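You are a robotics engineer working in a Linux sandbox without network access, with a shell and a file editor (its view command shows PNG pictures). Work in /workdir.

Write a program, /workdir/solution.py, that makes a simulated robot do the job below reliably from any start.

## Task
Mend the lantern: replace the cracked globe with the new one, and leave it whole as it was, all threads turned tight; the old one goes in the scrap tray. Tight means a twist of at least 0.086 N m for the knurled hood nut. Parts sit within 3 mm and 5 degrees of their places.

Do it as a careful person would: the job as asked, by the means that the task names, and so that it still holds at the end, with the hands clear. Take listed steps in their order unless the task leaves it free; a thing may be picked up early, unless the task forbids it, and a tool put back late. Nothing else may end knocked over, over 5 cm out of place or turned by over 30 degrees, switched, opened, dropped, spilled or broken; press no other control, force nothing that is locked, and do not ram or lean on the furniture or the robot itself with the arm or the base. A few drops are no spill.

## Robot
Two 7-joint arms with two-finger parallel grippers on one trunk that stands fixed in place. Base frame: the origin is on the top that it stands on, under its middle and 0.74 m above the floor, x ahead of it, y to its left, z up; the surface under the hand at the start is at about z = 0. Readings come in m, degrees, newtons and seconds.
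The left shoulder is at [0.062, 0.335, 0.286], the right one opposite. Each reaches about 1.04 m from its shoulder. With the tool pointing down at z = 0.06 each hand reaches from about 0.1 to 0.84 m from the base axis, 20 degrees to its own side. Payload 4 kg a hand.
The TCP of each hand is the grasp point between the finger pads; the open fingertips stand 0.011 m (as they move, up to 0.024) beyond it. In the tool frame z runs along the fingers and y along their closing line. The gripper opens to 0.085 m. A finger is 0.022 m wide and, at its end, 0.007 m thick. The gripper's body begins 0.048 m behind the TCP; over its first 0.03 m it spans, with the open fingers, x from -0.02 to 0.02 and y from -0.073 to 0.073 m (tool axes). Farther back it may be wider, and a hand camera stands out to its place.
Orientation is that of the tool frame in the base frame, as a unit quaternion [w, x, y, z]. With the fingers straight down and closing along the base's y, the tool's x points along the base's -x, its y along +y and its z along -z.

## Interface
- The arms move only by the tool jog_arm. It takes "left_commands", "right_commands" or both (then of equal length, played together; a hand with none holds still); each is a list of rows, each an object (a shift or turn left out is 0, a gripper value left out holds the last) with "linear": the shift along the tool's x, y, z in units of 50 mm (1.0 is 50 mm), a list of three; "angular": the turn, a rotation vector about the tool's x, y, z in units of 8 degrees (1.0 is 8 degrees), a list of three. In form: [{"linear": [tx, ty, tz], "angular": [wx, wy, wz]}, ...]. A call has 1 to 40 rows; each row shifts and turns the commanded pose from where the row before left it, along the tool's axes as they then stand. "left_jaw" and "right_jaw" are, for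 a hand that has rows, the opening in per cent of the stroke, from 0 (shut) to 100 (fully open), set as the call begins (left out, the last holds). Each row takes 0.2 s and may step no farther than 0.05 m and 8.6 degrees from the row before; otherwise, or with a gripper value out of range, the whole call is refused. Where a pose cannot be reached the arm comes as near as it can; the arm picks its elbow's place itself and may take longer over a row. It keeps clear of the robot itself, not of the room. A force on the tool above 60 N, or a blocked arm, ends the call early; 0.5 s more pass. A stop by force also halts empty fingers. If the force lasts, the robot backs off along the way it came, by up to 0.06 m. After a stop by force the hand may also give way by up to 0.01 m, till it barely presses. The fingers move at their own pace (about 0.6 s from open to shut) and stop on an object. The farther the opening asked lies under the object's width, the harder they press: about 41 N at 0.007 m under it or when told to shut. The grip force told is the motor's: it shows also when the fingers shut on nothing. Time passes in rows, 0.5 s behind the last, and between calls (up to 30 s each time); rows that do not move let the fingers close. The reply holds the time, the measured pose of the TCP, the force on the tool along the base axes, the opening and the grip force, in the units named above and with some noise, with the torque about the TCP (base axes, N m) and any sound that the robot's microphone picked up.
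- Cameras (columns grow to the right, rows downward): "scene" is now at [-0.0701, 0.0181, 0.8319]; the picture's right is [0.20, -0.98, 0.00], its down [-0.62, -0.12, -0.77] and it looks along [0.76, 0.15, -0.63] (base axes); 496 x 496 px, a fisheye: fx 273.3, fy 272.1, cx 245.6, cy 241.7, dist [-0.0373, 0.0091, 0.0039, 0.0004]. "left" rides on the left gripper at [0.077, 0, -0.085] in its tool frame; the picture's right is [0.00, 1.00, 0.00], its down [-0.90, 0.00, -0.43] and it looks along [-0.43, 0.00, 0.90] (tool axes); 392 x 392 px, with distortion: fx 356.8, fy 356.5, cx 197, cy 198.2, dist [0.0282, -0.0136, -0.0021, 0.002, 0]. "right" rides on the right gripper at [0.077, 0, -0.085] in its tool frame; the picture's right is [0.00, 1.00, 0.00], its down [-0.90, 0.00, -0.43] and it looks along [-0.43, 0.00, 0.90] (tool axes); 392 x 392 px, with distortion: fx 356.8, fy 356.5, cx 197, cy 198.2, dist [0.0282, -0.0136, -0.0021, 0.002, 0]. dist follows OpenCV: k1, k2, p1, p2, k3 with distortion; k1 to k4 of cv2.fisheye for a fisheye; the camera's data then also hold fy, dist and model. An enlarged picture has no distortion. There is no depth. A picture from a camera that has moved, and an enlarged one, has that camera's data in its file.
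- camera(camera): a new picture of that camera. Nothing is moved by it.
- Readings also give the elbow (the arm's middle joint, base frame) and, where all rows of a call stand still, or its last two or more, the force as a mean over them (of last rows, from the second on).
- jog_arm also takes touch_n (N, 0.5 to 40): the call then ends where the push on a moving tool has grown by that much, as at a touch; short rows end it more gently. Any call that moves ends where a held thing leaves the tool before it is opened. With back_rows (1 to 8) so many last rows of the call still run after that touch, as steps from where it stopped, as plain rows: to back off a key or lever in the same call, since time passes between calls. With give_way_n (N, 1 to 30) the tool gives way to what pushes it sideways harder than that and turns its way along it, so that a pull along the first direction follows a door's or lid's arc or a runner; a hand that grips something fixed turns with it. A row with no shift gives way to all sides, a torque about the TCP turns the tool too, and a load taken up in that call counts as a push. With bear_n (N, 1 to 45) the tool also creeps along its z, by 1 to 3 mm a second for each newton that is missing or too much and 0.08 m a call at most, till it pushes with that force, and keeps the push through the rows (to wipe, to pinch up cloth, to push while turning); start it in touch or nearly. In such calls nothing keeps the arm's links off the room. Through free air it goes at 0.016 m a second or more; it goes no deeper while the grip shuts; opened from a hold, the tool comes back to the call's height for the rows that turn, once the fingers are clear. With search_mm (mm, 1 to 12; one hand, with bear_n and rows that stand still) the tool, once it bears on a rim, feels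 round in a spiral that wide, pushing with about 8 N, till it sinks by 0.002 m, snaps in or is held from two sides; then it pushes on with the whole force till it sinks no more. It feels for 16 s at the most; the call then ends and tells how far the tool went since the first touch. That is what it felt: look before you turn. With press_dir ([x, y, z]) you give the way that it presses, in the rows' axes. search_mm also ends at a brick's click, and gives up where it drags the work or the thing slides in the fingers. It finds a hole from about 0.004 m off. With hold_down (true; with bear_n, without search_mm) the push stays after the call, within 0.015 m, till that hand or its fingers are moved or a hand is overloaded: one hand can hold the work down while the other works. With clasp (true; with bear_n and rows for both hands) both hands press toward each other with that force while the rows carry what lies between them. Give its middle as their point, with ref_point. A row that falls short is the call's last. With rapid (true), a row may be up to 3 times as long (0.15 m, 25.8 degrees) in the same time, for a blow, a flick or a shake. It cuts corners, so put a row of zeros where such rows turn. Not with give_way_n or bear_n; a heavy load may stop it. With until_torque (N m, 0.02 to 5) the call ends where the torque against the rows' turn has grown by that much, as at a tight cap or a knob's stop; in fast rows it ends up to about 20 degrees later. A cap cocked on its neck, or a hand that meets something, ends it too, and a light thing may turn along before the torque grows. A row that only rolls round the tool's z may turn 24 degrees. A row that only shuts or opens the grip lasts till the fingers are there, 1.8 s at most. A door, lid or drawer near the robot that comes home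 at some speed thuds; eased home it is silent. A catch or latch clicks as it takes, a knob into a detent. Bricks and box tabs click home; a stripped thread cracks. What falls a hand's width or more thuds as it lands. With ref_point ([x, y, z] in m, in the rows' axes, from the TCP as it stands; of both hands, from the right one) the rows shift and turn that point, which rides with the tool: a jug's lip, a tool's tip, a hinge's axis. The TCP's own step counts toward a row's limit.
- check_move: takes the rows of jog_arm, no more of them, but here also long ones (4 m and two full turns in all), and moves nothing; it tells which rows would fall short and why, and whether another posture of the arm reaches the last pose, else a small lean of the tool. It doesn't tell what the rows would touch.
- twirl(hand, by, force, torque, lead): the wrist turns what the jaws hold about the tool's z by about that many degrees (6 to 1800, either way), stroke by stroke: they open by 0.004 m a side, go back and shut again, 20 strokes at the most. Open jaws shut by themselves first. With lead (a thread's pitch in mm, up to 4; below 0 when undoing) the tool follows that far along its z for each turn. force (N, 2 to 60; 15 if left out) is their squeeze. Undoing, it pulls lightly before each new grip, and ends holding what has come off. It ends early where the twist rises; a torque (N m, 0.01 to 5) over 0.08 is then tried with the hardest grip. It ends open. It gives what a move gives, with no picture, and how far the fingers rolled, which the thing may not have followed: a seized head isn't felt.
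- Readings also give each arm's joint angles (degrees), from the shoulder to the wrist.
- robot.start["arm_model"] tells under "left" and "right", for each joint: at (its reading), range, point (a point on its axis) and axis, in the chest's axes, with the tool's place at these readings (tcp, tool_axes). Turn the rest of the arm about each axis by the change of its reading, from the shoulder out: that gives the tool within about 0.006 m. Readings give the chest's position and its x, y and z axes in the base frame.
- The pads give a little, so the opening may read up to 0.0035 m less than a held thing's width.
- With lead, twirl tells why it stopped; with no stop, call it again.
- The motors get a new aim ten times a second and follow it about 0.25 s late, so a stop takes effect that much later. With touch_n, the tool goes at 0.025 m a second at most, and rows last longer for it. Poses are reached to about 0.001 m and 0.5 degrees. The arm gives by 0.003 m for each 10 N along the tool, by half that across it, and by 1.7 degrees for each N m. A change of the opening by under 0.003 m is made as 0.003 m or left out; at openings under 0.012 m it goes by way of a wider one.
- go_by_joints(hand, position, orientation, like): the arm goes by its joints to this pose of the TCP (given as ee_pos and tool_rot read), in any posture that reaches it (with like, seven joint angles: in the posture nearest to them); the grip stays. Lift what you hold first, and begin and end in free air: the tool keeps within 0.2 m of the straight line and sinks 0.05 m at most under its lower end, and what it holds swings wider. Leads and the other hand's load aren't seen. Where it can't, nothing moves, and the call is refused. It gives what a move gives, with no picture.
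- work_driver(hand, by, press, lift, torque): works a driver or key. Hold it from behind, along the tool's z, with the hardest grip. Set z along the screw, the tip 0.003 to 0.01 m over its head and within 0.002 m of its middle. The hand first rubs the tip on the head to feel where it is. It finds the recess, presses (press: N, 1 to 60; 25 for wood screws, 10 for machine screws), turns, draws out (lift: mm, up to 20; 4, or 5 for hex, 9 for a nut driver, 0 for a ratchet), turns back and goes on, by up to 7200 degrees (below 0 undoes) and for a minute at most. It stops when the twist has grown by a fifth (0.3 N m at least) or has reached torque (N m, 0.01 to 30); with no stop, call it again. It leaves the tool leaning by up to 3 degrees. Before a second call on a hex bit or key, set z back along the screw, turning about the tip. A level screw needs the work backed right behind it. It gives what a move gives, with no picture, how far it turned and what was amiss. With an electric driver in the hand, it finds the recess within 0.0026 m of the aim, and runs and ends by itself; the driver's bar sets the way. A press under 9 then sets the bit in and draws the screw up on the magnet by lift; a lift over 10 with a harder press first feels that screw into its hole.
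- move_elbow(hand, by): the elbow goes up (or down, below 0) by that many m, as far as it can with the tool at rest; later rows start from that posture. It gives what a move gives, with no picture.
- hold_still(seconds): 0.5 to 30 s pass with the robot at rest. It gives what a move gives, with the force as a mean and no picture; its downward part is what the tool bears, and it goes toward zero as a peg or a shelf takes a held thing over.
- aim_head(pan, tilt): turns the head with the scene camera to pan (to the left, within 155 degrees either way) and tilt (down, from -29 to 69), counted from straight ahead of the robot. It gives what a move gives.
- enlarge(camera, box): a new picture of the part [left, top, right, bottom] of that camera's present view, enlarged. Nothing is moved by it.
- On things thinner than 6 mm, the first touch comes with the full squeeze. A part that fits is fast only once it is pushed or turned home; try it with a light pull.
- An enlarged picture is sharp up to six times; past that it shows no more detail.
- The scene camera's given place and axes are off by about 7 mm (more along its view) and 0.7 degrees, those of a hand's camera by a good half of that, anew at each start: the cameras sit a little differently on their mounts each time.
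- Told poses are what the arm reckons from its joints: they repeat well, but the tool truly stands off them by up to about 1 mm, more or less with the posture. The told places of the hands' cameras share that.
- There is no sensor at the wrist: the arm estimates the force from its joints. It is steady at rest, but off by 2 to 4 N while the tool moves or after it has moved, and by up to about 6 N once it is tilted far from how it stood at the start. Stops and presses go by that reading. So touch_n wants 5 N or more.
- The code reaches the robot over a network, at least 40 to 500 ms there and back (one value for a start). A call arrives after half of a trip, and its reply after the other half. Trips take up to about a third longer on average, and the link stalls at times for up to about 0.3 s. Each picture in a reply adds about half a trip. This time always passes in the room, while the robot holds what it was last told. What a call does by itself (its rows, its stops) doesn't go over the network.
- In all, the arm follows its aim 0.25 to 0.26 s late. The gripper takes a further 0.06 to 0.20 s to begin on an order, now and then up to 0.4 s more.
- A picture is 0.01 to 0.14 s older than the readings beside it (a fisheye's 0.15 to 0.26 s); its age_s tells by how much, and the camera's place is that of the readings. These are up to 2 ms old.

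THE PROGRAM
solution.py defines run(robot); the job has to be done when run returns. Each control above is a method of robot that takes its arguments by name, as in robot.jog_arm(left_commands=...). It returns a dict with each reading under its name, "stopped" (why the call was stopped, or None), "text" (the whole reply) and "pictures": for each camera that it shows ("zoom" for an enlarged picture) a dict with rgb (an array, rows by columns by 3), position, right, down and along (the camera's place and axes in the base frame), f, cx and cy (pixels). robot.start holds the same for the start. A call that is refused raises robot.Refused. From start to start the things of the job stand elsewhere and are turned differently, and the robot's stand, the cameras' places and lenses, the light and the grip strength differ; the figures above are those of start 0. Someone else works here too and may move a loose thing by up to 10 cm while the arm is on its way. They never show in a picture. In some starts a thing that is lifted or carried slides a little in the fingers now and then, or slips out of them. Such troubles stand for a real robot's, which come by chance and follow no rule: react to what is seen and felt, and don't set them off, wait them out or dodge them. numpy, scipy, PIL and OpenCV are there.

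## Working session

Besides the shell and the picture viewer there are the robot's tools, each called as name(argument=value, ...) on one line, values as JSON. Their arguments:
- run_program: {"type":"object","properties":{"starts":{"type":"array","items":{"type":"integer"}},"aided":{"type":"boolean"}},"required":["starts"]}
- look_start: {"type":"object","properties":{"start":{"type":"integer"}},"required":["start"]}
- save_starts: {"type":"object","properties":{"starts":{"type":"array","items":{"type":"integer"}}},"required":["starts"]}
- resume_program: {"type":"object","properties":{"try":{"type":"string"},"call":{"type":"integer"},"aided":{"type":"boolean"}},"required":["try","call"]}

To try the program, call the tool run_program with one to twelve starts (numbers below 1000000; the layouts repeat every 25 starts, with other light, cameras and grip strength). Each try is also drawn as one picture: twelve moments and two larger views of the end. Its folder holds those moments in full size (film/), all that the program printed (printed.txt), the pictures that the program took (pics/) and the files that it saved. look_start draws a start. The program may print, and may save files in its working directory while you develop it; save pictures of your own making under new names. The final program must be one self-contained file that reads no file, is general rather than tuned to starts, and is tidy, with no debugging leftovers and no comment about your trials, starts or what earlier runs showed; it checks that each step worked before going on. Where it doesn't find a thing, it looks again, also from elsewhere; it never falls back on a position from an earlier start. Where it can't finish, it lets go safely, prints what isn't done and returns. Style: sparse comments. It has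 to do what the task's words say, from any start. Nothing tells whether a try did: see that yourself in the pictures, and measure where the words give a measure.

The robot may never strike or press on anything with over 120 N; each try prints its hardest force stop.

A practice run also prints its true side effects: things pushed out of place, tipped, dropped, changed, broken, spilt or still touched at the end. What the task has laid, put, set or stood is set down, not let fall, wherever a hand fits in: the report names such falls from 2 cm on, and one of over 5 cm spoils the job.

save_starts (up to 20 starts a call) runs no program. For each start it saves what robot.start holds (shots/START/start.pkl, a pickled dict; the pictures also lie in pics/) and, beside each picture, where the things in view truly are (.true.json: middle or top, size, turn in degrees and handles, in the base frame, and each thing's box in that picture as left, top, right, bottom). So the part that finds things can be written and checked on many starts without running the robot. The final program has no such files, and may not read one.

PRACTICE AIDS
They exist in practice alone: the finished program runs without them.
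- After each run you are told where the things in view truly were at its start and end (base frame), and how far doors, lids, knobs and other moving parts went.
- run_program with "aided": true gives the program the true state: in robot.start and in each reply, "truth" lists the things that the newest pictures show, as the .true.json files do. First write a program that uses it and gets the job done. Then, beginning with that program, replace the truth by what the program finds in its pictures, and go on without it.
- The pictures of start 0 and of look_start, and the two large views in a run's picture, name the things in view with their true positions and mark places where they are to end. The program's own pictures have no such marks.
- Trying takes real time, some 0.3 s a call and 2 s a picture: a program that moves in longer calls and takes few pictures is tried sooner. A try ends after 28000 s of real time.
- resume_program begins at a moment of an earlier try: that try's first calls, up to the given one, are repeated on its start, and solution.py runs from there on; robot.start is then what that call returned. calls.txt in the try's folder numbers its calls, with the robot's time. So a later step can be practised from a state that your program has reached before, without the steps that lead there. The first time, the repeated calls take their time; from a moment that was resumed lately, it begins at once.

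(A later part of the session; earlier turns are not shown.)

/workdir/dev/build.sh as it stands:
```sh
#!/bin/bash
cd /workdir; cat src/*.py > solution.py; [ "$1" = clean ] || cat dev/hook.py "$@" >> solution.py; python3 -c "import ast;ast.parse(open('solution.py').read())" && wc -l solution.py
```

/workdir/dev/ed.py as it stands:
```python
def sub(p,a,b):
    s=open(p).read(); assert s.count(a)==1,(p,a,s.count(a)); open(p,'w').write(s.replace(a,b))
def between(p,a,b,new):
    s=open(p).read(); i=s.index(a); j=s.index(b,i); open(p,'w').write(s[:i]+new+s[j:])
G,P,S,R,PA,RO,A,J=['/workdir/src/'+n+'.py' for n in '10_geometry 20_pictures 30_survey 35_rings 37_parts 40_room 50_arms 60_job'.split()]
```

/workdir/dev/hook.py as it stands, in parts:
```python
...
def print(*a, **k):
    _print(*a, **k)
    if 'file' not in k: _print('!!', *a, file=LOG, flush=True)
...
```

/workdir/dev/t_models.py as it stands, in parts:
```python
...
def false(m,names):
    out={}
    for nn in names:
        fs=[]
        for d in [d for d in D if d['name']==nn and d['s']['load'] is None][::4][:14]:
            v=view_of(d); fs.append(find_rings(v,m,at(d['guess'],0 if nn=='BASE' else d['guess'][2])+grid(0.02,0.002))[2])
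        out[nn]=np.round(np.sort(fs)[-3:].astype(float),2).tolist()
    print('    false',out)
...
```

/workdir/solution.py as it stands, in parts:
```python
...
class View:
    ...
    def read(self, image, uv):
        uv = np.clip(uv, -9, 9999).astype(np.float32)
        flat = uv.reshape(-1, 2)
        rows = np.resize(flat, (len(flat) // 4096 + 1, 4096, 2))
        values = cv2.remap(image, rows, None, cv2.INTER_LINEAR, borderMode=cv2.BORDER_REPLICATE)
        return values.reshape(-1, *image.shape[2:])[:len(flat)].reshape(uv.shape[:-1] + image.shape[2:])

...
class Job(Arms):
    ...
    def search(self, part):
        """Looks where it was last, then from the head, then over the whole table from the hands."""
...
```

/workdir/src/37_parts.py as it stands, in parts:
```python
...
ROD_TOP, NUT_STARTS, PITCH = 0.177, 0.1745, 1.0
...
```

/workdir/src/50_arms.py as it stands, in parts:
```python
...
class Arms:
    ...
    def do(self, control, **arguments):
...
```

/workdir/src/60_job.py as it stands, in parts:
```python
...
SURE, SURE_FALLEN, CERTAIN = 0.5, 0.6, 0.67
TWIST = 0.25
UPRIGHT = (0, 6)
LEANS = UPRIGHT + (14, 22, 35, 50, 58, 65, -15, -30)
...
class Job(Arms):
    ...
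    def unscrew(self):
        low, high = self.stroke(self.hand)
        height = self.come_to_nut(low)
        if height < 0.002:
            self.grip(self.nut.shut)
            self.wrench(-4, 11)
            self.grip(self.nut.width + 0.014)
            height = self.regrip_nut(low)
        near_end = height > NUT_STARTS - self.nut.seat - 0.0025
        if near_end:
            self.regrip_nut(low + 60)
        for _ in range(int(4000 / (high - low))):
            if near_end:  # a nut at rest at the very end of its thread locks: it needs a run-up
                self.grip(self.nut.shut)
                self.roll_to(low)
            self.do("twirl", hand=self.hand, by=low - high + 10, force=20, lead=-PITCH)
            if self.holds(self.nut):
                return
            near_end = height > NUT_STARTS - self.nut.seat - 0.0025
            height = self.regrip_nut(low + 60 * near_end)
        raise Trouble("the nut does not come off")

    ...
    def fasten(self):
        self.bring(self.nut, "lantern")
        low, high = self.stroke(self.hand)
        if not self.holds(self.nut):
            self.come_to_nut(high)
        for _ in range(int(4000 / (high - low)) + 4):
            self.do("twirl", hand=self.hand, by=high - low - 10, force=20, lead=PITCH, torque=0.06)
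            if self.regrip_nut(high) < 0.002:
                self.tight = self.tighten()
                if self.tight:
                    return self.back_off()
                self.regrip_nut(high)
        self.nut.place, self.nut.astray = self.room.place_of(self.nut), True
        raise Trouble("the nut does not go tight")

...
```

resume_program(try="037_start1108", call=93, aided=true)

```text
start 1108: the program ran to its end; ended at 366 s after 12 calls; force stops 0; side effects: none; picture: runs/043_start1108/film.png
truly, at the start (base frame, m): lantern burner middle [0.683, 0.056, 0.089], turned -172.0 degrees; new globe middle [0.876, 0.07, 0.033], turned 134.0 degrees; globe guard middle [0.683, 0.056, 0.11], turned -172.0 degrees; lantern hood middle [0.683, 0.056, 0.155], turned -172.0 degrees; knurled hood nut middle [0.683, 0.056, 0.175], turned -172.0 degrees; cracked globe middle [0.683, 0.056, 0.109], turned -172.0 degrees; scrap tray top [0.23, -0.01, 0.004], turned -180.0 degrees; lantern leaflet middle [0.504, -0.278, 0.133], turned 164.0 degrees; scrap tray middle [0.23, -0.01, 0.013], turned -180.0 degrees
truly, at the end (base frame, m): lantern burner middle [0.684, 0.058, 0.089], turned -143.0 degrees; new globe middle [0.876, 0.07, 0.033], turned 134.0 degrees; globe guard middle [0.683, 0.058, 0.11], turned -143.0 degrees; lantern hood middle [0.684, 0.057, 0.155], turned -143.0 degrees; knurled hood nut middle [0.684, 0.058, 0.181], turned -151.0 degrees; cracked globe middle [0.684, 0.057, 0.109], turned -143.0 degrees; scrap tray top [0.23, -0.01, 0.004], turned -180.0 degrees; lantern leaflet middle [0.504, -0.278, 0.133], turned 164.0 degrees; starch caddy lid middle [1.113, 0.041, 0.094], turned to -0.0 degrees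 (shut 0.0, open 105.0)
truly, parts that move: starch caddy lid turns from 0 (shut) to 105 (open) degrees: -0 at the start, -0 to -0 on the way, -0 at the end
## start z 0.2020 turn -149 F [-0.4, -0.6, -2.1] Tz 0.09 gap 0.0263 | burner -175.0 0.089 nut 176.0 0.181 0 [0.174, 0.187] rel -9.0
['time: 329.1', 'fingers rolled: -2.0', 'strokes: 2', 'stopped: the twist at the wrist rose to the torque asked for']
## twirl -60 {'torque': 0.06} z 0.2018 turn -139 F [0.7, -2.1, -0.2] Tz 0.05 gap 0.0403 | burner -164.0 0.089 nut -173.0 0.181 0 [0.174, 0.187] rel -9.0
['time: 341.5', 'fingers rolled: -2.0', 'strokes: 2', 'stopped: the twist at the wrist rose to the torque asked for']
## twirl -60 {'torque': 0.03} z 0.2017 turn -130 F [-0.6, -0.5, -0.5] Tz -0.01 gap 0.0403 | burner -156.0 0.089 nut -164.0 0.181 0 [0.174, 0.187] rel -8.0
['time: 354.0', 'fingers rolled: -2.0', 'strokes: 2', 'stopped: the twist at the wrist rose to the torque asked for']
## twirl -60 {'torque': 0.015} z 0.2016 turn -125 F [-1.1, -0.7, 1.0] Tz 0.0 gap 0.0403 | burner -151.0 0.089 nut -158.0 0.181 0 [0.174, 0.187] rel -7.0
['time: 365.7', 'fingers rolled: -2.0', 'strokes: 2', 'stopped: the twist at the wrist rose to the torque asked for']
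## twirl -50 {'torque': 0.03, 'force': 5} z 0.2013 turn -119 F [-0.7, -1.4, -0.4] Tz -0.02 gap 0.04 | burner -143.0 0.089 nut -151.0 0.181 0 [0.174, 0.187] rel -8.0
```

resume_program(try="037_start1108", call=91, aided=true)

```text
start 1108: the program ran to its end; ended at 331 s after 10 calls; force stops 0; side effects: none; picture: runs/044_start1108/film.png
truly, at the start (base frame, m): lantern burner middle [0.683, 0.056, 0.089], turned -172.0 degrees; new globe middle [0.876, 0.07, 0.033], turned 134.0 degrees; globe guard middle [0.683, 0.056, 0.11], turned -172.0 degrees; lantern hood middle [0.683, 0.056, 0.155], turned -172.0 degrees; knurled hood nut middle [0.683, 0.056, 0.175], turned -172.0 degrees; cracked globe middle [0.683, 0.056, 0.109], turned -172.0 degrees; scrap tray top [0.23, -0.01, 0.004], turned -180.0 degrees; lantern leaflet middle [0.504, -0.278, 0.133], turned 164.0 degrees; scrap tray middle [0.23, -0.01, 0.013], turned -180.0 degrees
truly, at the end (base frame, m): lantern burner middle [0.684, 0.056, 0.089], turned -175.0 degrees; new globe middle [0.876, 0.07, 0.033], turned 134.0 degrees; globe guard middle [0.683, 0.057, 0.11], turned -175.0 degrees; lantern hood middle [0.684, 0.056, 0.155], turned -175.0 degrees; knurled hood nut middle [0.684, 0.056, 0.181], turned -38.0 degrees; cracked globe middle [0.684, 0.056, 0.109], turned -174.0 degrees; scrap tray top [0.23, -0.01, 0.004], turned -180.0 degrees; lantern leaflet middle [0.504, -0.278, 0.133], turned 164.0 degrees; starch caddy lid middle [1.113, 0.041, 0.094], turned to -0.0 degrees (shut 0.0, open 105.0)
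truly, parts that move: starch caddy lid turns from 0 (shut) to 105 (open) degrees: -0 at the start, -0 to -0 on the way, -0 at the end
## start z 0.2018 turn -89 F [0.0, -0.7, 0.1] Tz 0.05 gap 0.0403 | burner -175.0 0.089 nut -124.0 0.181 0 [0.174, 0.187] rel 51.0
['time: 317.7', 'fingers rolled: -6.0', 'strokes: 1']
## twirl -6 {} z 0.2018 turn -83 F [-0.1, -1.8, -0.6] Tz 0.04 gap 0.0403 | burner -175.0 0.089 nut -119.0 0.181 0 [0.174, 0.187] rel 56.0
['time: 323.5', 'fingers rolled: -20.0', 'strokes: 1']
## twirl -20 {} z 0.2018 turn -63 F [0.2, -0.7, -1.5] Tz -0.01 gap 0.0403 | burner -175.0 0.089 nut -98.0 0.181 0 [0.174, 0.187] rel 77.0
['time: 330.5', 'fingers rolled: -60.0', 'strokes: 1']
## twirl -60 {} z 0.2018 turn -3 F [0.6, -1.4, -1.2] Tz -0.08 gap 0.0403 | burner -175.0 0.089 nut -38.0 0.181 0 [0.174, 0.187] rel 137.0
```

```bash
cd /workdir && cp dev/final_candidate_2.py solution.py && python3 - <<'E'
import glob,re,collections
tot=0;false=[]
und=collections.Counter(); ends=[]
for p in sorted(glob.glob('runs/03[2-6]_start*/log.txt')):
    L=open(p).read().split('\n')
    hs=[]
    for i,l in enumerate(L):
        if ' twirl ' in l[:16]:
            nxt=next((m for m in L[i+1:i+14] if m.startswith('  = regrip_nut')),None)
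            h=float(nxt.split('->')[1]) if nxt else None
            rolled=float(re.search(r'rolled: (-?[\d.]+)',l)[1]); by=float(re.search(r'\(by, (-?[\d.]+)',l)[1]); st=int(re.search(r'strokes: (\d+)',l)[1])
            if 'torque, 0.06' in l:
                tot+=1
                if 'stopped' in l and h is not None and h>0.0008: false.append((p[5:-8],by,rolled,st,h))
            else:
                und[(st,'off' if 'come off' in l else 'stopped' if 'stopped' in l else '')]+=1
                hs.append('%s/%d%s'%('%.1f'%(h*1000) if h is not None and 'come off' not in l else 'off',st,'' if rolled==by else '(%d)'%rolled))
                b=by
    ends.append((p[5:-8],b,' '.join(hs)))
print(tot,len(false)); [print(f) for f in false]; print(und)
[print(*e) for e in ends]
E
```

```text
Traceback (most recent call last):
  File "<stdin>", line 11, in <module>
TypeError: 'NoneType' object is not subscriptable
```

```bash
cd /workdir && cat > dev/twirls.py <<'E'
import glob,re,collections,sys
tot=0;false=[]
und=collections.Counter(); ends=[]
for p in sorted(glob.glob(f'runs/{sys.argv[1]}_start*/log.txt')):
    L=open(p).read().split('\n')
    hs=[];b=0
    for i,l in enumerate(L):
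        if ' twirl ' in l[:16]:
            nxt=next((m for m in L[i+1:i+14] if m.startswith('  = regrip_nut')),None)
            h=float(nxt.split('->')[1]) if nxt else None
            m=re.search(r'\(by, (-?[\d.]+)',l); by=float(m[1])
            m=re.search(r'rolled: (-?[\d.]+)',l); rolled=float(m[1]) if m else float('nan')
            m=re.search(r'strokes: (\d+)',l); st=int(m[1]) if m else -1
            if not m: print('ODD',p,l[-200:])
            if by>0:
                tot+=1
                if 'stopped' in l and h is not None and h>0.0008: false.append((p[5:-8],by,rolled,st,h))
            else:
                und[(st,'off' if 'come off' in l else 'stopped' if 'stopped' in l else '')]+=1
                hs.append('%s/%d%s'%('%.1f'%(h*1000) if h is not None and 'come off' not in l else 'off',st,'' if abs(rolled-by)<1 else '(%.0f)'%rolled))
                b=by
    ends.append((p[5:-8],b,len(hs),' '.join(hs[-6:])))
print(tot,len(false)); [print(f) for f in false]; print(und)
[print(*e) for e in ends]
E
python3 dev/twirls.py '03[2-6]'
```

```text
Traceback (most recent call last):
  File "/workdir/dev/twirls.py", line 11, in <module>
    m=re.search(r'\(by, (-?[\d.]+)',l); by=float(m[1])
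                                                 ~^^^
TypeError: 'NoneType' object is not subscriptable
```

```bash
cd /workdir && sed -i "s/if ' twirl ' in l\[:16\]:/if re.match(r'[\\\\d.]+ twirl ',l):/" dev/twirls.py && grep -n "re.match" dev/twirls.py; grep -h " twirl " runs/03[2-6]_start*/log.txt | grep -v "(by, " | head -3 | cut -c1-300; python3 dev/twirls.py '03[2-6]'
```

```text
8:        if re.match(r'[\d.]+ twirl ',l):
   ## twirl -240 {} burner -158.0 [0.681, -0.123, 0.089] nut -69.0 [0.682, -0.123, 0.186] 1 [0.179, 0.192] rel 89.0
418 5
('033_start591', 240.0, 208.0, 3, 0.001)
('036_start652', 240.0, 201.0, 3, 0.0012)
('036_start654', 240.0, 2.0, 2, 0.007)
('036_start666', 240.0, 176.0, 3, 0.0009)
('036_start673', 240.0, 202.0, 3, 0.0009)
Counter({(2, ''): 463, (2, 'off'): 50, (3, ''): 3})
032_start400 -240.0 11 4.3/2 4.9/2 5.4/2 5.8/2 6.2/2 off/2
032_start450 -240.0 10 3.5/2 4.6/2 4.7/2 5.3/2 5.9/2 off/2
032_start524 -240.0 11 5.0/2 5.6/2 6.3/2 6.5/2 7.1/2 off/2
032_start552 -240.0 11 4.2/2 5.2/2 5.5/2 5.9/2 6.0/2 off/2
032_start555 -240.0 11 4.4/2 5.1/2 5.5/2 5.9/2 6.2/2 off/2
032_start558 -240.0 10 3.5/2 4.9/2 5.1/2 5.5/2 5.9/2 off/2
032_start560 -240.0 11 4.7/2 5.4/2 5.5/2 6.1/2 6.5/2 off/2
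032_start562 -240.0 10 3.9/2 4.6/2 5.0/2 5.6/2 5.8/2 off/2
032_start564 -240.0 10 4.8/2 5.4/2 6.1/2 6.5/2 7.2/2 off/2
032_start568 -240.0 10 3.6/2 4.3/2 5.5/2 5.7/2 6.3/2 off/2
032_start571 -240.0 10 4.3/2 4.9/2 5.4/2 5.8/2 6.3/2 off/2
032_start573 -240.0 10 4.1/2 4.6/2 5.0/2 5.3/2 6.2/2 off/2
033_start576 -240.0 11 4.3/2 4.8/2 5.6/2 5.8/2 6.0/2 off/2
033_start578 -240.0 11 4.5/2 4.9/2 5.5/2 6.1/2 6.7/2 off/2
033_start579 -240.0 10 4.3/2 4.6/2 4.8/2 5.4/2 5.7/2 off/2
033_start581 -240.0 10 4.1/2 5.4/2 5.8/2 6.5/2 6.9/2 off/2
033_start582 -240.0 10 4.5/2 4.1/2 4.9/2 5.4/2 6.1/2 off/2
033_start584 -240.0 11 4.6/2 5.2/2 5.4/2 6.0/2 6.2/2 off/2
033_start586 -190.0 13 4.9/2 5.0/2 5.6/2 6.0/2 6.2/2 off/2
033_start588 -240.0 11 5.3/2 5.5/2 6.2/2 6.5/2 6.9/2 off/2
033_start590 -240.0 10 4.2/2 5.5/2 5.9/2 6.6/2 7.0/2 off/2
033_start591 -240.0 10 4.0/2 4.5/2 5.0/2 5.5/2 6.0/2 off/2
033_start592 -240.0 10 4.0/2 4.4/2 5.3/2 5.6/2 6.1/2 off/2
033_start594 -240.0 10 4.3/2 5.0/2 5.9/2 6.2/2 6.4/2 off/2
034_start582 -240.0 10 4.8/2 4.6/2 5.4/2 5.7/2 6.3/2 off/2
034_start595 -240.0 10 4.5/2 4.8/2 5.3/2 5.8/2 6.3/2 off/2
034_start597 -240.0 12 5.3/2 5.8/2 6.5/2 6.4/2 6.7/3 off/2
034_start607 -240.0 10 4.8/2 5.0/2 5.0/2 5.8/2 6.5/2 off/2
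034_start608 -240.0 10 4.5/2 5.1/2 5.4/2 5.7/2 6.3/2 off/2
034_start610 -240.0 10 3.7/2 4.8/2 5.4/2 6.3/2 6.4/2 off/2
034_start612 -240.0 11 4.3/2 5.9/2 6.2/2 6.6/2 6.7/2 off/2
034_start622 -240.0 10 3.7/2 4.4/2 5.9/2 6.2/2 7.2/2 off/2
034_start631 -240.0 10 4.3/2 5.4/2 6.0/2 6.5/2 6.8/2 off/2
034_start633 -240.0 10 4.5/2 4.8/2 5.1/2 5.6/2 6.0/2 off/2
034_start637 -240.0 10 4.6/2 6.0/2 5.8/2 6.3/2 6.5/2 off/2
034_start647 -240.0 12 5.4/2 5.7/2 6.6/2 6.6/2 6.7/3 off/2
035_start597 -240.0 1 off/2
036_start607 -240.0 11 4.7/2 5.2/2 5.6/2 6.2/2 6.6/2 off/2
036_start651 -240.0 11 4.6/2 5.4/2 5.7/2 6.3/2 6.4/2 off/2
036_start652 -240.0 12 5.6/2 6.0/2 6.4/2 6.5/2 off/2 off/2
036_start654 -240.0 10 4.7/2 5.0/2 5.6/2 6.3/2 6.7/2 off/2
036_start656 -240.0 14 6.4/2 6.6/2 7.0/2 6.7/2 6.6/2 off/2
036_start657 -240.0 13 5.8/2 6.2/2 6.7/2 6.6/3 6.6/2 off/2
036_start659 -240.0 11 4.8/2 5.2/2 5.6/2 6.0/2 6.6/2 off/2
036_start661 -190.0 15 6.1/2 6.3/2 6.5/2 7.0/2 7.4/2 off/2
036_start666 -240.0 10 3.9/2 4.4/2 4.8/2 5.4/2 5.6/2 off/2
036_start669 -240.0 11 5.4/2 5.6/2 6.3/2 6.4/2 6.7/2 off/2
036_start671 -240.0 10 3.7/2 4.6/2 4.8/2 5.6/2 6.0/2 off/2
036_start673 -240.0 10 4.3/2 4.4/2 5.0/2 5.5/2 6.0/2 off/2
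```

```bash
cd /workdir && python3 - <<'E'
exec(open('dev/ed.py').read())
sub(J,'TWIST = 0.25\n','TWIST, DRAG = 0.25, 0.06\n')
sub(J,'''            self.do("twirl", hand=self.hand, by=low - high + 10, force=20, lead=-PITCH)
''','''            limit = {"torque": DRAG} if near_end else {}
            self.do("twirl", hand=self.hand, by=low - high + 10, force=20, lead=-PITCH, **limit)
''')
sub(J,'lead=PITCH, torque=0.06)','lead=PITCH, torque=DRAG)')
sub(J,'# a nut at rest at the very end of its thread locks: it needs a run-up','# a nut that has barely caught its thread locks: it needs a run-up')
E
dev/build.sh
```

```text
1596 solution.py
```

run_program(starts=[1108,657,597,647,656,661,701,703,705,713,717,724], aided=true)

```text
start 1108: the program ran to its end; ended at 850 s after 323 calls; force stops 0; side effects: none; picture: runs/045_start1108/film.png
truly, at the start (base frame, m): lantern burner middle [0.683, 0.056, 0.089], turned -172.0 degrees; new globe middle [0.876, 0.07, 0.033], turned 134.0 degrees; globe guard middle [0.683, 0.056, 0.11], turned -172.0 degrees; lantern hood middle [0.683, 0.056, 0.155], turned -172.0 degrees; knurled hood nut middle [0.683, 0.056, 0.175], turned -172.0 degrees; cracked globe middle [0.683, 0.056, 0.109], turned -172.0 degrees; scrap tray top [0.23, -0.01, 0.004], turned -180.0 degrees; lantern leaflet middle [0.504, -0.278, 0.133], turned 164.0 degrees; scrap tray middle [0.23, -0.01, 0.013], turned -180.0 degrees
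truly, at the end (base frame, m): lantern burner middle [0.684, 0.056, 0.089], turned -173.0 degrees; new globe middle [0.684, 0.056, 0.109], turned 132.0 degrees; globe guard middle [0.685, 0.056, 0.11], turned -163.0 degrees; lantern hood middle [0.684, 0.057, 0.155], turned 170.0 degrees; knurled hood nut middle [0.684, 0.056, 0.175], turned -126.0 degrees; cracked globe middle [0.239, -0.018, 0.037], turned 156.0 degrees; scrap tray top [0.23, -0.01, 0.004], turned -180.0 degrees
truly, parts that move: starch caddy lid turns from 0 (shut) to 105 (open) degrees: -0 at the start, -0 to -0 on the way, -0 at the end
trying again: the hood has slipped out

start 657: the program ran to its end; ended at 846 s after 321 calls; force stops 0; side effects: none; picture: runs/045_start657/film.png
truly, at the start (base frame, m): lantern burner middle [0.558, 0.0, 0.089], turned -162.0 degrees; new globe middle [0.904, -0.097, 0.033], turned 170.0 degrees; globe guard middle [0.558, 0.0, 0.11], turned -162.0 degrees; lantern hood middle [0.558, 0.0, 0.155], turned -162.0 degrees; knurled hood nut middle [0.558, 0.0, 0.175], turned -162.0 degrees; cracked globe middle [0.558, 0.0, 0.109], turned -162.0 degrees; scrap tray top [0.18, -0.01, 0.004], turned -180.0 degrees; lantern leaflet middle [0.485, -0.243, 0.133], turned -171.0 degrees
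truly, at the end (base frame, m): lantern burner middle [0.559, 0.0, 0.089], turned -162.0 degrees; new globe middle [0.559, 0.0, 0.109], turned 170.0 degrees; globe guard middle [0.559, 0.001, 0.11], turned -160.0 degrees; lantern hood middle [0.559, -0.001, 0.155], turned -162.0 degrees; knurled hood nut middle [0.559, 0.0, 0.175], turned 155.0 degrees; cracked globe middle [0.175, -0.018, 0.037], turned -163.0 degrees; scrap tray top [0.18, -0.01, 0.004], turned -180.0 degrees
truly, parts that move: starch caddy lid turns from 0 (shut) to 105 (open) degrees: -0 at the start, -0 to -0 on the way, -0 at the end

start 597: the program ran to its end; ended at 898 s after 307 calls; force stops 0; side effects: none; picture: runs/045_start597/film.png
truly, at the start (base frame, m): lantern burner middle [0.681, -0.123, 0.089], turned -158.0 degrees; new globe middle [0.858, -0.113, 0.033], turned 124.0 degrees; globe guard middle [0.681, -0.123, 0.11], turned -158.0 degrees; lantern hood middle [0.681, -0.123, 0.155], turned -158.0 degrees; knurled hood nut middle [0.681, -0.123, 0.175], turned -158.0 degrees; cracked globe middle [0.681, -0.123, 0.109], turned -158.0 degrees; scrap tray top [0.516, 0.056, 0.004], turned 25.0 degrees; lantern leaflet middle [0.338, -0.181, 0.133], turned 171.0 degrees; scrap tray middle [0.516, 0.056, 0.013], turned 25.0 degrees
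truly, at the end (base frame, m): lantern burner middle [0.681, -0.123, 0.089], turned -158.0 degrees; new globe middle [0.68, -0.123, 0.109], turned 124.0 degrees; globe guard middle [0.682, -0.123, 0.11], turned -158.0 degrees; lantern hood middle [0.681, -0.123, 0.155], turned -158.0 degrees; knurled hood nut middle [0.681, -0.123, 0.175], turned 31.0 degrees; cracked globe middle [0.517, 0.058, 0.037], turned -158.0 degrees; scrap tray top [0.516, 0.056, 0.004], turned 25.0 degrees
truly, parts that move: starch caddy lid turns from 0 (shut) to 105 (open) degrees: -0 at the start, -0 to -0 on the way, -0 at the end

start 647: the program ran to its end; ended at 811 s after 307 calls; force stops 0; side effects: none; picture: runs/045_start647/film.png
truly, at the start (base frame, m): lantern burner middle [0.681, -0.123, 0.089], turned -158.0 degrees; new globe middle [0.858, -0.113, 0.033], turned 124.0 degrees; globe guard middle [0.681, -0.123, 0.11], turned -158.0 degrees; lantern hood middle [0.681, -0.123, 0.155], turned -158.0 degrees; knurled hood nut middle [0.681, -0.123, 0.175], turned -158.0 degrees; cracked globe middle [0.681, -0.123, 0.109], turned -158.0 degrees; scrap tray top [0.516, 0.056, 0.004], turned 25.0 degrees; lantern leaflet middle [0.338, -0.181, 0.133], turned 171.0 degrees; scrap tray middle [0.516, 0.056, 0.013], turned 25.0 degrees
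truly, at the end (base frame, m): lantern burner middle [0.682, -0.122, 0.089], turned -159.0 degrees; new globe middle [0.683, -0.121, 0.109], turned 124.0 degrees; globe guard middle [0.683, -0.121, 0.11], turned -162.0 degrees; lantern hood middle [0.683, -0.122, 0.155], turned -153.0 degrees; knurled hood nut middle [0.682, -0.122, 0.175], turned 60.0 degrees; cracked globe middle [0.517, 0.059, 0.037], turned -158.0 degrees; scrap tray top [0.516, 0.056, 0.004], turned 25.0 degrees
truly, parts that move: starch caddy lid turns from 0 (shut) to 105 (open) degrees: -0 at the start, -0 to -0 on the way, -0 at the end

start 656: the program ran to its end; ended at 764 s after 313 calls; force stops 0; side effects: none; picture: runs/045_start656/film.png
truly, at the start (base frame, m): lantern burner middle [0.302, 0.157, 0.089], turned -121.0 degrees; new globe middle [0.242, 0.313, 0.033], turned 162.0 degrees; globe guard middle [0.302, 0.157, 0.11], turned -121.0 degrees; lantern hood middle [0.302, 0.157, 0.155], turned -121.0 degrees; knurled hood nut middle [0.302, 0.157, 0.175], turned -121.0 degrees; cracked globe middle [0.302, 0.157, 0.109], turned -121.0 degrees; scrap tray top [0.064, -0.163, 0.004], turned -135.0 degrees; lantern leaflet middle [0.509, -0.064, 0.133], turned -132.0 degrees; starch caddy lid middle [0.652, 0.498, 0.094], turned to -0.0 degrees (shut 0.0, open 105.0); starch caddy middle [0.651, 0.495, 0.045], turned 148.0 degrees
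truly, at the end (base frame, m): lantern burner middle [0.301, 0.157, 0.089], turned -124.0 degrees; new globe middle [0.302, 0.157, 0.109], turned 152.0 degrees; globe guard middle [0.303, 0.158, 0.11], turned -124.0 degrees; lantern hood middle [0.302, 0.157, 0.155], turned -125.0 degrees; knurled hood nut middle [0.301, 0.157, 0.175], turned -75.0 degrees; cracked globe middle [0.058, -0.153, 0.037], turned -102.0 degrees; scrap tray top [0.064, -0.163, 0.004], turned -135.0 degrees
truly, parts that move: starch caddy lid turns from 0 (shut) to 105 (open) degrees: -0 at the start, -0 to -0 on the way, -0 at the end
trying again: the new globe is not where it was

start 661: the program ran to its end; ended at 866 s after 320 calls; force stops 0; side effects: none; picture: runs/045_start661/film.png
truly, at the start (base frame, m): lantern burner middle [0.233, 0.302, 0.089], turned -65.0 degrees; new globe middle [0.218, 0.012, 0.033], turned -99.0 degrees; globe guard middle [0.233, 0.302, 0.11], turned -65.0 degrees; lantern hood middle [0.233, 0.302, 0.155], turned -65.0 degrees; knurled hood nut middle [0.233, 0.302, 0.175], turned -65.0 degrees; cracked globe middle [0.233, 0.302, 0.109], turned -65.0 degrees; scrap tray top [0.31, -0.32, 0.004], turned -90.0 degrees; lantern leaflet middle [0.581, -0.037, 0.133], turned -86.0 degrees; starch caddy lid middle [0.26, 0.563, 0.094], turned to -0.0 degrees (shut 0.0, open 105.0); starch caddy middle [0.26, 0.56, 0.045], turned -167.0 degrees
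truly, at the end (base frame, m): lantern burner middle [0.233, 0.302, 0.089], turned -66.0 degrees; new globe middle [0.232, 0.302, 0.109], turned -99.0 degrees; globe guard middle [0.233, 0.302, 0.11], turned -66.0 degrees; lantern hood middle [0.232, 0.301, 0.155], turned -68.0 degrees; knurled hood nut middle [0.233, 0.302, 0.175], turned 49.0 degrees; cracked globe middle [0.303, -0.332, 0.037], turned -66.0 degrees; scrap tray top [0.31, -0.32, 0.004], turned -90.0 degrees
truly, parts that move: starch caddy lid turns from 0 (shut) to 105 (open) degrees: -0 at the start, -0 to -0 on the way, -0 at the end

start 701: the program ran to its end; ended at 749 s after 292 calls; force stops 0; side effects: none; picture: runs/045_start701/film.png
truly, at the start (base frame, m): lantern burner middle [0.239, 0.01, 0.089], turned -88.0 degrees; new globe middle [0.19, 0.368, 0.033], turned 32.0 degrees; globe guard middle [0.239, 0.01, 0.11], turned -88.0 degrees; lantern hood middle [0.239, 0.01, 0.155], turned -88.0 degrees; knurled hood nut middle [0.239, 0.01, 0.175], turned -88.0 degrees; cracked globe middle [0.239, 0.01, 0.109], turned -88.0 degrees; scrap tray top [0.26, -0.37, 0.004], turned -90.0 degrees; lantern leaflet middle [0.503, -0.171, 0.133], turned -95.0 degrees; starch caddy lid middle [0.209, 0.513, 0.094], turned to -0.0 degrees (shut 0.0, open 105.0)
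truly, at the end (base frame, m): lantern burner middle [0.239, 0.01, 0.089], turned -87.0 degrees; new globe middle [0.239, 0.009, 0.109], turned 33.0 degrees; globe guard middle [0.239, 0.009, 0.11], turned -88.0 degrees; lantern hood middle [0.239, 0.01, 0.155], turned -89.0 degrees; knurled hood nut middle [0.239, 0.01, 0.175], turned 24.0 degrees; cracked globe middle [0.257, -0.373, 0.037], turned -87.0 degrees; scrap tray top [0.26, -0.37, 0.004], turned -90.0 degrees
truly, parts that move: starch caddy lid turns from 0 (shut) to 105 (open) degrees: -0 at the start, -0 to -0 on the way, -0 at the end
trying again: the new globe is not where it was

start 703: the program ran to its end; ended at 702 s after 292 calls; force stops 0; side effects: none; picture: runs/045_start703/film.png
truly, at the start (base frame, m): lantern burner middle [0.469, 0.013, 0.089], turned 177.0 degrees; new globe middle [0.616, 0.099, 0.033], turned -96.0 degrees; globe guard middle [0.469, 0.013, 0.11], turned 177.0 degrees; lantern hood middle [0.469, 0.013, 0.155], turned 177.0 degrees; knurled hood nut middle [0.469, 0.013, 0.175], turned 177.0 degrees; cracked globe middle [0.469, 0.013, 0.109], turned 177.0 degrees; scrap tray top [0.18, -0.01, 0.004], turned -180.0 degrees; lantern leaflet middle [0.573, -0.249, 0.133], turned 179.0 degrees; scrap tray middle [0.18, -0.01, 0.013], turned -180.0 degrees
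truly, at the end (base frame, m): lantern burner middle [0.471, 0.013, 0.089], turned 177.0 degrees; new globe middle [0.471, 0.012, 0.109], turned -96.0 degrees; globe guard middle [0.472, 0.012, 0.11], turned 179.0 degrees; lantern hood middle [0.471, 0.012, 0.155], turned 178.0 degrees; knurled hood nut middle [0.471, 0.013, 0.175], turned -44.0 degrees; cracked globe middle [0.18, -0.011, 0.037], turned 177.0 degrees; scrap tray top [0.18, -0.01, 0.004], turned 180.0 degrees

start 705: the program ran to its end; ended at 784 s after 286 calls; force stops 0; side effects: none; picture: runs/045_start705/film.png
truly, at the start (base frame, m): lantern burner middle [0.674, 0.129, 0.089], turned -162.0 degrees; new globe middle [0.657, -0.02, 0.033], turned -129.0 degrees; globe guard middle [0.674, 0.129, 0.11], turned -162.0 degrees; lantern hood middle [0.674, 0.129, 0.155], turned -162.0 degrees; knurled hood nut middle [0.674, 0.129, 0.175], turned -162.0 degrees; cracked globe middle [0.674, 0.129, 0.109], turned -162.0 degrees; scrap tray top [0.18, -0.01, 0.004], turned -180.0 degrees; lantern leaflet middle [0.509, -0.25, 0.133], turned 177.0 degrees; scrap tray middle [0.18, -0.01, 0.013], turned -180.0 degrees
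truly, at the end (base frame, m): lantern burner middle [0.675, 0.129, 0.089], turned -162.0 degrees; new globe middle [0.674, 0.128, 0.109], turned -131.0 degrees; globe guard middle [0.675, 0.127, 0.11], turned -159.0 degrees; lantern hood middle [0.676, 0.128, 0.155], turned -161.0 degrees; knurled hood nut middle [0.675, 0.129, 0.175], turned 161.0 degrees; cracked globe middle [0.179, -0.006, 0.037], turned -162.0 degrees; scrap tray top [0.18, -0.01, 0.004], turned -180.0 degrees
truly, parts that move: starch caddy lid turns from 0 (shut) to 105 (open) degrees: -0 at the start, -0 to -0 on the way, -0 at the end

start 713: the program ran to its end; ended at 818 s after 281 calls; force stops 0; side effects: none; picture: runs/045_start713/film.png
truly, at the start (base frame, m): lantern burner middle [0.222, 0.032, 0.089], turned -164.0 degrees; new globe middle [0.262, 0.358, 0.033], turned -108.0 degrees; globe guard middle [0.222, 0.032, 0.11], turned -164.0 degrees; lantern hood middle [0.222, 0.032, 0.155], turned -164.0 degrees; knurled hood nut middle [0.222, 0.032, 0.175], turned -164.0 degrees; scrap tray top [0.31, -0.32, 0.004], turned -90.0 degrees; lantern leaflet middle [0.519, -0.091, 0.133], turned -88.0 degrees; scrap tray middle [0.31, -0.32, 0.013], turned -90.0 degrees
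truly, at the end (base frame, m): lantern burner middle [0.217, 0.038, 0.089], turned -178.0 degrees; globe guard middle [0.216, 0.038, 0.11], turned 173.0 degrees; lantern hood middle [0.217, 0.038, 0.155], turned 178.0 degrees; knurled hood nut middle [0.217, 0.038, 0.175], turned -78.0 degrees; cracked globe middle [0.308, -0.327, 0.037], turned -165.0 degrees; scrap tray top [0.31, -0.32, 0.004], turned -90.0 degrees
truly, parts that move: starch caddy lid turns from 0 (shut) to 105 (open) degrees: -0 at the start, -0 to -0 on the way, -0 at the end

start 717: the program ran to its end; ended at 860 s after 281 calls; force stops 0; side effects: none; picture: runs/045_start717/film.png
truly, at the start (base frame, m): lantern burner middle [0.243, 0.06, 0.089], turned -121.0 degrees; new globe middle [0.296, 0.26, 0.033], turned 60.0 degrees; globe guard middle [0.243, 0.06, 0.11], turned -121.0 degrees; lantern hood middle [0.243, 0.06, 0.155], turned -121.0 degrees; knurled hood nut middle [0.243, 0.06, 0.175], turned -121.0 degrees; cracked globe middle [0.243, 0.06, 0.109], turned -121.0 degrees; scrap tray top [0.36, -0.27, 0.004], turned -90.0 degrees; lantern leaflet middle [0.607, -0.072, 0.133], turned -73.0 degrees; scrap tray middle [0.36, -0.27, 0.013], turned -90.0 degrees
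truly, at the end (base frame, m): lantern burner middle [0.244, 0.059, 0.089], turned -120.0 degrees; new globe middle [0.243, 0.059, 0.109], turned 61.0 degrees; globe guard middle [0.243, 0.06, 0.11], turned -120.0 degrees; lantern hood middle [0.243, 0.059, 0.155], turned -120.0 degrees; knurled hood nut middle [0.244, 0.059, 0.175], turned 88.0 degrees; cracked globe middle [0.362, -0.278, 0.037], turned -121.0 degrees; scrap tray top [0.36, -0.27, 0.004], turned -90.0 degrees
truly, parts that move: starch caddy lid turns from 0 (shut) to 105 (open) degrees: -0 at the start, -0 to -0 on the way, -0 at the end

start 724: the program ran to its end; ended at 740 s after 270 calls; force stops 0; side effects: none; picture: runs/045_start724/film.png
truly, at the start (base frame, m): lantern burner middle [0.264, 0.073, 0.089], turned -130.0 degrees; new globe middle [0.221, 0.336, 0.033], turned -64.0 degrees; globe guard middle [0.264, 0.073, 0.11], turned -130.0 degrees; lantern hood middle [0.264, 0.073, 0.155], turned -130.0 degrees; knurled hood nut middle [0.264, 0.073, 0.175], turned -130.0 degrees; cracked globe middle [0.264, 0.073, 0.109], turned -130.0 degrees; scrap tray top [0.31, -0.32, 0.004], turned -90.0 degrees; lantern leaflet middle [0.566, -0.147, 0.133], turned -86.0 degrees; scrap tray middle [0.31, -0.32, 0.013], turned -90.0 degrees
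truly, at the end (base frame, m): lantern burner middle [0.264, 0.073, 0.089], turned -130.0 degrees; new globe middle [0.264, 0.074, 0.109], turned -64.0 degrees; globe guard middle [0.265, 0.075, 0.11], turned -130.0 degrees; lantern hood middle [0.265, 0.073, 0.155], turned -130.0 degrees; knurled hood nut middle [0.264, 0.073, 0.175], turned -100.0 degrees; cracked globe middle [0.305, -0.327, 0.037], turned -130.0 degrees; scrap tray top [0.31, -0.32, 0.004], turned -90.0 degrees
truly, parts that move: starch caddy lid turns from 0 (shut) to 105 (open) degrees: -0 at the start, -0 to -0 on the way, -0 at the end
```

```bash
cd /workdir && python3 dev/twirls.py 045; grep -n -E "twirl|TRUE.*B\[|tighten|until_torque|^>>" runs/045_start713/log.txt | sed -E 's/(TRUE).*(B\[[^;]*).*/\1 \2/; s/ j \[.*el [0-9.]+//' | cut -c1-260
```

```text
111 2
('045_start701', 240.0, 202.0, 3, 0.001)
('045_start713', 240.0, 202.0, 3, 0.001)
Counter({(2, ''): 119, (2, 'off'): 12})
045_start1108 -240.0 10 4.2/2 4.3/2 4.6/2 5.3/2 5.5/2 off/2
045_start597 -240.0 12 4.6/2 5.9/2 6.5/2 6.9/2 6.6/2 off/2
045_start647 -240.0 11 5.2/2 5.7/2 6.1/2 6.5/2 7.4/2 off/2
045_start656 -240.0 10 4.0/2 5.0/2 5.6/2 6.0/2 6.7/2 off/2
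045_start657 -240.0 11 4.4/2 5.1/2 5.9/2 6.0/2 6.2/2 off/2
045_start661 -190.0 14 5.3/2 5.8/2 6.2/2 6.2/2 6.9/2 off/2
045_start701 -240.0 10 4.3/2 4.7/2 5.1/2 5.6/2 6.1/2 off/2
045_start703 -240.0 10 4.2/2 4.8/2 5.1/2 5.7/2 6.2/2 off/2
045_start705 -240.0 12 5.5/2 5.9/2 6.5/2 6.9/2 6.6/2 off/2
045_start713 -240.0 10 4.3/2 4.7/2 5.1/2 5.8/2 6.3/2 off/2
045_start717 -240.0 11 5.1/2 5.3/2 6.0/2 6.1/2 6.6/2 off/2
045_start724 -240.0 10 4.2/2 4.1/2 4.9/2 5.6/2 6.0/2 off/2
5:   TRUE B[0.222, 0.032, 0.089] y-164.0 t0
25:>> use (left)
45:>> bring (nut, table)
47:>> pick (nut, left, 0)
48:>> use (left)
49:>> unscrew ()
73:   TRUE B[0.222, 0.032, 0.089] y-165.0 t0
79:86.8 twirl 0 ((hand, left), (by, -240.0), (force, 20), (lead, -1.0)) [0.2221, 0.0318, 0.1965] [52.7, 0.2] F [1.3, 2.8, 0.2] Tz -0.03 g 0.0379 0.1 ['fingers rolled: -240.0', 'strokes: 2']
87:108.7 twirl 0 ((hand, left), (by, -240.0), (force, 20), (lead, -1.0)) [0.222, 0.0317, 0.1986] [53.0, -0.1] F [0.1, 3.8, 0.5] Tz -0.05 g 0.0403 0.1 ['fingers rolled: -240.0', 'strokes: 2']
94:129.8 twirl 0 ((hand, left), (by, -240.0), (force, 20), (lead, -1.0)) [0.222, 0.0317, 0.1992] [52.8, -0.1] F [0.9, 2.3, 1.1] Tz 0.0 g 0.0408 0.1 ['fingers rolled: -240.0', 'strokes: 2']
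102:152.0 twirl 0 ((hand, left), (by, -240.0), (force, 20), (lead, -1.0)) [0.2219, 0.0318, 0.1995] [52.8, -0.1] F [0.1, 0.8, 0.6] Tz -0.02 g 0.0379 0.0 ['fingers rolled: -240.0', 'strokes: 2']
109:173.0 twirl 0 ((hand, left), (by, -240.0), (force, 20), (lead, -1.0)) [0.2221, 0.0316, 0.2004] [52.8, 0.1] F [0.8, 1.2, 0.2] Tz 0.0 g 0.0403 0.1 ['fingers rolled: -240.0', 'strokes: 2']
116:193.7 twirl 0 ((hand, left), (by, -240.0), (force, 20), (lead, -1.0)) [0.2222, 0.0319, 0.2009] [53.0, 0.1] F [1.2, 0.7, -0.2] Tz -0.05 g 0.0408 0.0 ['fingers rolled: -240.0', 'strokes: 2']
125:217.0 twirl 0 ((hand, left), (by, -240.0), (force, 20), (lead, -1.0), (torque, 0.06)) [0.2221, 0.0319, 0.2017] [52.8, -0.1] F [0.3, 0.6, -0.3] Tz 0.11 g 0.0408 0.1 ['fingers rolled: -240.0', 'strokes: 2']
135:241.1 twirl 0 ((hand, left), (by, -240.0), (force, 20), (lead, -1.0), (torque, 0.06)) [0.2221, 0.0318, 0.2015] [52.9, 0.1] F [0.8, 2.8, 0.7] Tz 0.0 g 0.0408 0.1 ['fingers rolled: -240.0', 'strokes: 2']
144:264.4 twirl 0 ((hand, left), (by, -240.0), (force, 20), (lead, -1.0), (torque, 0.06)) [0.2224, 0.0321, 0.2023] [53.0, 0.1] F [1.9, 0.8, 1.5] Tz -0.05 g 0.0408 0.1 ['fingers rolled: -240.0', 'strokes: 2']
153:285.6 twirl 0 ((hand, left), (by, -240.0), (force, 20), (lead, -1.0), (torque, 0.06)) [0.2221, 0.0319, 0.2074] [52.7, -0.1] F [1.0, 2.4, 0.3] Tz 0.01 g 0.0269 39.6 ['fingers rolled: -240.0', 'strokes: 2', 'stopped: it has come off its thread and is still h
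154:>> lift (nut, 0, [0.2221, 0.0319, 0.22, 52.7201, 0.0])
156:>> put (nut, table, [0.424, 0.2674, 0.0])
178:>> bring (hood, table)
180:>> pick (hood, left, 0)
181:>> use (left)
199:>> lift (hood, 0, [0.2224, 0.0316, 0.229, -61.8492, 0.0])
201:>> put (hood, table, [0.574, 0.3574, 0.0])
225:>> bring (guard, table)
227:>> pick (guard, left, 0)
228:>> use (left)
247:>> lift (guard, 0, [0.2216, 0.0329, 0.257, -62.2621, 0.0])
249:>> put (guard, table, [0.304, 0.2074, 0.0])
271:>> bring (cracked globe, tray)
275:>> pick (cracked globe, left, 6)
276:>> use (left)
291:>> lift (cracked globe, 6, [0.2223, 0.0325, 0.249, -61.957, 6.0])
293:>> put (cracked globe, tray, [0.309, -0.3276, 0.004])
317:>> bring (new globe, lantern)
319:>> pick (new globe, left, -15)
320:>> use (left)
331:>> lift (new globe, -15, [0.2612, 0.358, 0.0971, 6.6137, -15.0])
333:>> put (new globe, table, [0.334, 0.3874, 0.0])
346:>> pick (new globe, left, 0)
347:>> use (left)
359:>> lift (new globe, 0, [0.3336, 0.3874, 0.1298, 30.9619, 0.0])
361:>> put (new globe, lantern, [0.2225, 0.0316, 0.076])
394:>> bring (guard, lantern)
396:>> pick (guard, left, 0)
397:>> use (left)
410:>> lift (guard, 0, [0.303, 0.2068, 0.1383, -28.0171, 0.0])
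412:>> put (guard, lantern, [0.2227, 0.0318, 0.076])
442:>> bring (hood, lantern)
444:>> pick (hood, left, 0)
445:>> use (left)
457:>> lift (hood, 0, [0.575, 0.3581, 0.11, 22.9572, 0.0])
459:>> put (hood, lantern, [0.2227, 0.0316, 0.142])
488:>> fasten ()
489:>> bring (nut, lantern)
491:>> pick (nut, left, 0)
492:>> use (left)
504:>> lift (nut, 0, [0.4254, 0.2677, 0.098, -11.0215, 0.0])
506:>> put (nut, lantern, [0.2226, 0.0317, 0.168])
527:605.5 twirl 0 ((hand, left), (by, 240.0), (force, 20), (lead, 1.0), (torque, 0.06)) [0.2179, 0.0391, 0.2021] [-177.0, 0.5] F [0.9, -0.4, 2.1] Tz -0.05 g 0.0379 0.0 ['fingers rolled: 240.0', 'strokes: 2']
530:   TRUE B[0.217, 0.039, 0.089] y-178.0 t0
534:623.9 twirl 0 ((hand, left), (by, 240.0), (force, 20), (lead, 1.0), (torque, 0.06)) [0.2157, 0.0387, 0.2018] [-176.8, 0.3] F [2.5, 2.6, 0.6] Tz -0.05 g 0.0403 0.0 ['fingers rolled: 240.0', 'strokes: 2']
537:   TRUE B[0.217, 0.038, 0.089] y-178.0 t0
544:645.6 twirl 0 ((hand, left), (by, 240.0), (force, 20), (lead, 1.0), (torque, 0.06)) [0.2158, 0.0386, 0.2007] [-177.3, 0.1] F [0.6, 3.1, -0.4] Tz -0.04 g 0.0408 0.1 ['fingers rolled: 240.0', 'strokes: 2']
554:667.6 twirl 0 ((hand, left), (by, 240.0), (force, 20), (lead, 1.0), (torque, 0.06)) [0.2151, 0.0385, 0.2011] [-177.4, -0.0] F [-0.2, -0.1, 1.1] Tz 0.01 g 0.0379 0.1 ['fingers rolled: 240.0', 'strokes: 2']
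562:687.4 twirl 0 ((hand, left), (by, 240.0), (force, 20), (lead, 1.0), (torque, 0.06)) [0.2158, 0.0385, 0.2005] [-177.1, -0.5] F [1.8, 0.5, -1.0] Tz -0.06 g 0.0408 0.1 ['fingers rolled: 240.0', 'strokes: 2']
565:   TRUE B[0.217, 0.039, 0.089] y-178.0 t0
570:707.1 twirl 0 ((hand, left), (by, 240.0), (force, 20), (lead, 1.0), (torque, 0.06)) [0.2164, 0.0387, 0.1997] [-177.6, 0.3] F [2.2, 1.7, -0.2] Tz 0.0 g 0.0408 0.1 ['fingers rolled: 240.0', 'strokes: 2']
579:728.1 twirl 0 ((hand, left), (by, 240.0), (force, 20), (lead, 1.0), (torque, 0.06)) [0.2159, 0.0386, 0.1993] [-177.4, -0.1] F [1.2, 1.8, -1.6] Tz -0.02 g 0.0379 0.1 ['fingers rolled: 240.0', 'strokes: 2']
587:747.5 twirl 0 ((hand, left), (by, 240.0), (force, 20), (lead, 1.0), (torque, 0.06)) [0.2152, 0.0385, 0.1979] [-177.0, -0.1] F [0.9, 2.3, 1.2] Tz -0.05 g 0.0408 0.0 ['fingers rolled: 240.0', 'strokes: 2']
596:762.7 jog_a 19 ((bear_n, 10), (until_torque, 0.25)) [0.2176, 0.0393, 0.1978] [30.7, -0.1] F [-1.3, 5.2, 12.1] Tz -0.09 g 0.0269 40.0 
598:  = tighten () -> False
607:787.9 twirl 0 ((hand, left), (by, 240.0), (force, 20), (lead, 1.0), (torque, 0.06)) [0.2166, 0.0394, 0.1967] [-101.3, -0.0] F [1.8, 1.6, 1.8] Tz -0.14 g 0.0403 0.0 ['fingers rolled: 202.0', 'strokes: 3', 'stopped: the twist at the wrist rose to the torque 
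610:   TRUE B[0.217, 0.038, 0.089] y-178.0 t0
615:800.1 jog_a 19 ((bear_n, 10), (until_torque, 0.25)) [0.2166, 0.0388, 0.1954] [39.3, 0.1] F [2.6, 3.2, 2.0] Tz -0.17 g 0.0247 38.0 ['stopped in row 16 (left hand): the torque grew by the amount asked; the commanded pose is now the measured one']
616:802.3 jog_a 19 ((bear_n, 10), (until_torque, 0.25)) [0.2166, 0.0388, 0.1954] [36.3, 0.0] F [1.0, 2.4, 2.2] Tz -0.23 g 0.0247 38.4 ['stopped in row 6 (left hand): the torque grew by the amount asked; the commanded pose is now the measured one']
617:804.3 jog_a 19 ((bear_n, 10), (until_torque, 0.25)) [0.2166, 0.0388, 0.1954] [34.8, 0.1] F [1.7, 1.8, 0.3] Tz -0.11 g 0.0247 37.4 ['stopped in row 6 (left hand): the torque grew by the amount asked; the commanded pose is now the measured one']
618:  = tighten () -> True
619:>> back_off ()
622:>> check_scrap ()
623:>> use (None)
632:>> bring (cracked globe, tray)
633:>> use (None)
```

```bash
cd /workdir && sed -n 504,531p runs/045_start713/log.txt | cut -c1-330
```

```text
>> lift (nut, 0, [0.4254, 0.2677, 0.098, -11.0215, 0.0])
583.6 jog_a 6  [0.4257, 0.2681, 0.098] [-11.0, -0.0] F [0.6, 0.2, -1.3] Tz -0.09 g 0.0252 35.8 j [4, 27, -7, 118, 6, 36, -4] el 0.02 
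>> put (nut, lantern, [0.2226, 0.0317, 0.168])
  = stroke (left) -> (-187.0985, 62.9015)
590.2 jog_a 28  [0.2244, 0.0303, 0.2216] [63.0, -0.2] F [0.0, 0.4, 1.0] Tz -0.09 g 0.0252 35.9 j [44, 11, -20, 112, 4, 58, -129] el 0.03 
  pic 67 left
   fit BASE [0.2225, 0.0315, 0.0] share 1.00
  = see (BASE, [0.2226, 0.0317, 0.0], 0.015) -> [0.2225, 0.0315, 0.0]
  pic 68 left
   TRUE K[0.223, 0.03, 0.201] y-48.0 t1
   fit NUT [0.2235, 0.0298, 0.1941] share 1.00
   fit NUT [0.2233, 0.0294, 0.1938] share 0.98
   fit NUT [0.2235, 0.0297, 0.1942] share 1.00
   fit NUT [0.2235, 0.0297, 0.1942] share 1.00
   fit NUT [0.2234, 0.0297, 0.1941] share 1.00
   fit NUT [0.2234, 0.0297, 0.1941] share 1.00
   fit NUT [0.2234, 0.0297, 0.1942] share 1.00
   fit NUT [0.2234, 0.0297, 0.1942] share 1.00
  = see_held () -> ([0.2235, 0.0298, 0.1941], 0.0)
592.7 jog_a 1  [0.2229, 0.0323, 0.2105] [62.9, -0.2] F [2.8, 1.2, 0.0] Tz 0.0 g 0.0252 35.9 j [45, 12, -19, 113, 5, 55, -129] el 0.03 
594.9 jog_a 10 ((touch_n, 6)) [0.2243, 0.0321, 0.2025] [62.9, -0.5] F [1.4, -0.2, -2.2] Tz -0.03 g 0.0252 35.6 j [44, 13, -19, 114, 5, 54, -129] el 0.03 ["stopped in row 7 (left hand): the force on the tool changed by as much as was asked; the commanded pose now lies on the row's line, as far along as th"]
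  = feel ([0.2234, 0.0321, 0.202, 63.0277, -0.2174], 0.003, 0.004) -> 0.0005
  = stroke (left) -> (-187.1347, 62.8653)
605.5 twirl 0 ((hand, left), (by, 240.0), (force, 20), (lead, 1.0), (torque, 0.06)) [0.2179, 0.0391, 0.2021] [-177.0, 0.5] F [0.9, -0.4, 2.1] Tz -0.05 g 0.0379 0.0 j [12, 22, -63, 114, 23, 58, 91] el 0.12 ['fingers rolled: 240.0', 'strokes: 2']
612.4 jog_a 30  [0.2179, 0.0393, 0.2022] [63.1, -0.3] F [1.6, 1.1, 0.9] Tz 0.02 g 0.0379 0.1 j [50, 11, -12, 116, 2, 53, -127] el 0.02 
  pic 69 left
   TRUE B[0.217, 0.039, 0.089] y-178.0 t0; N[0.217, 0.038, 0.109] y-121.0 t0; G[0.215, 0.039, 0.11] y173.0 t0; H[0.216, 0.039, 0.155] y179.0 t0; K[0.217, 0.039, 0.18] y71.0 t0
   fit NUT [0.2172, 0.0394, 0.1745] share 1.00
```

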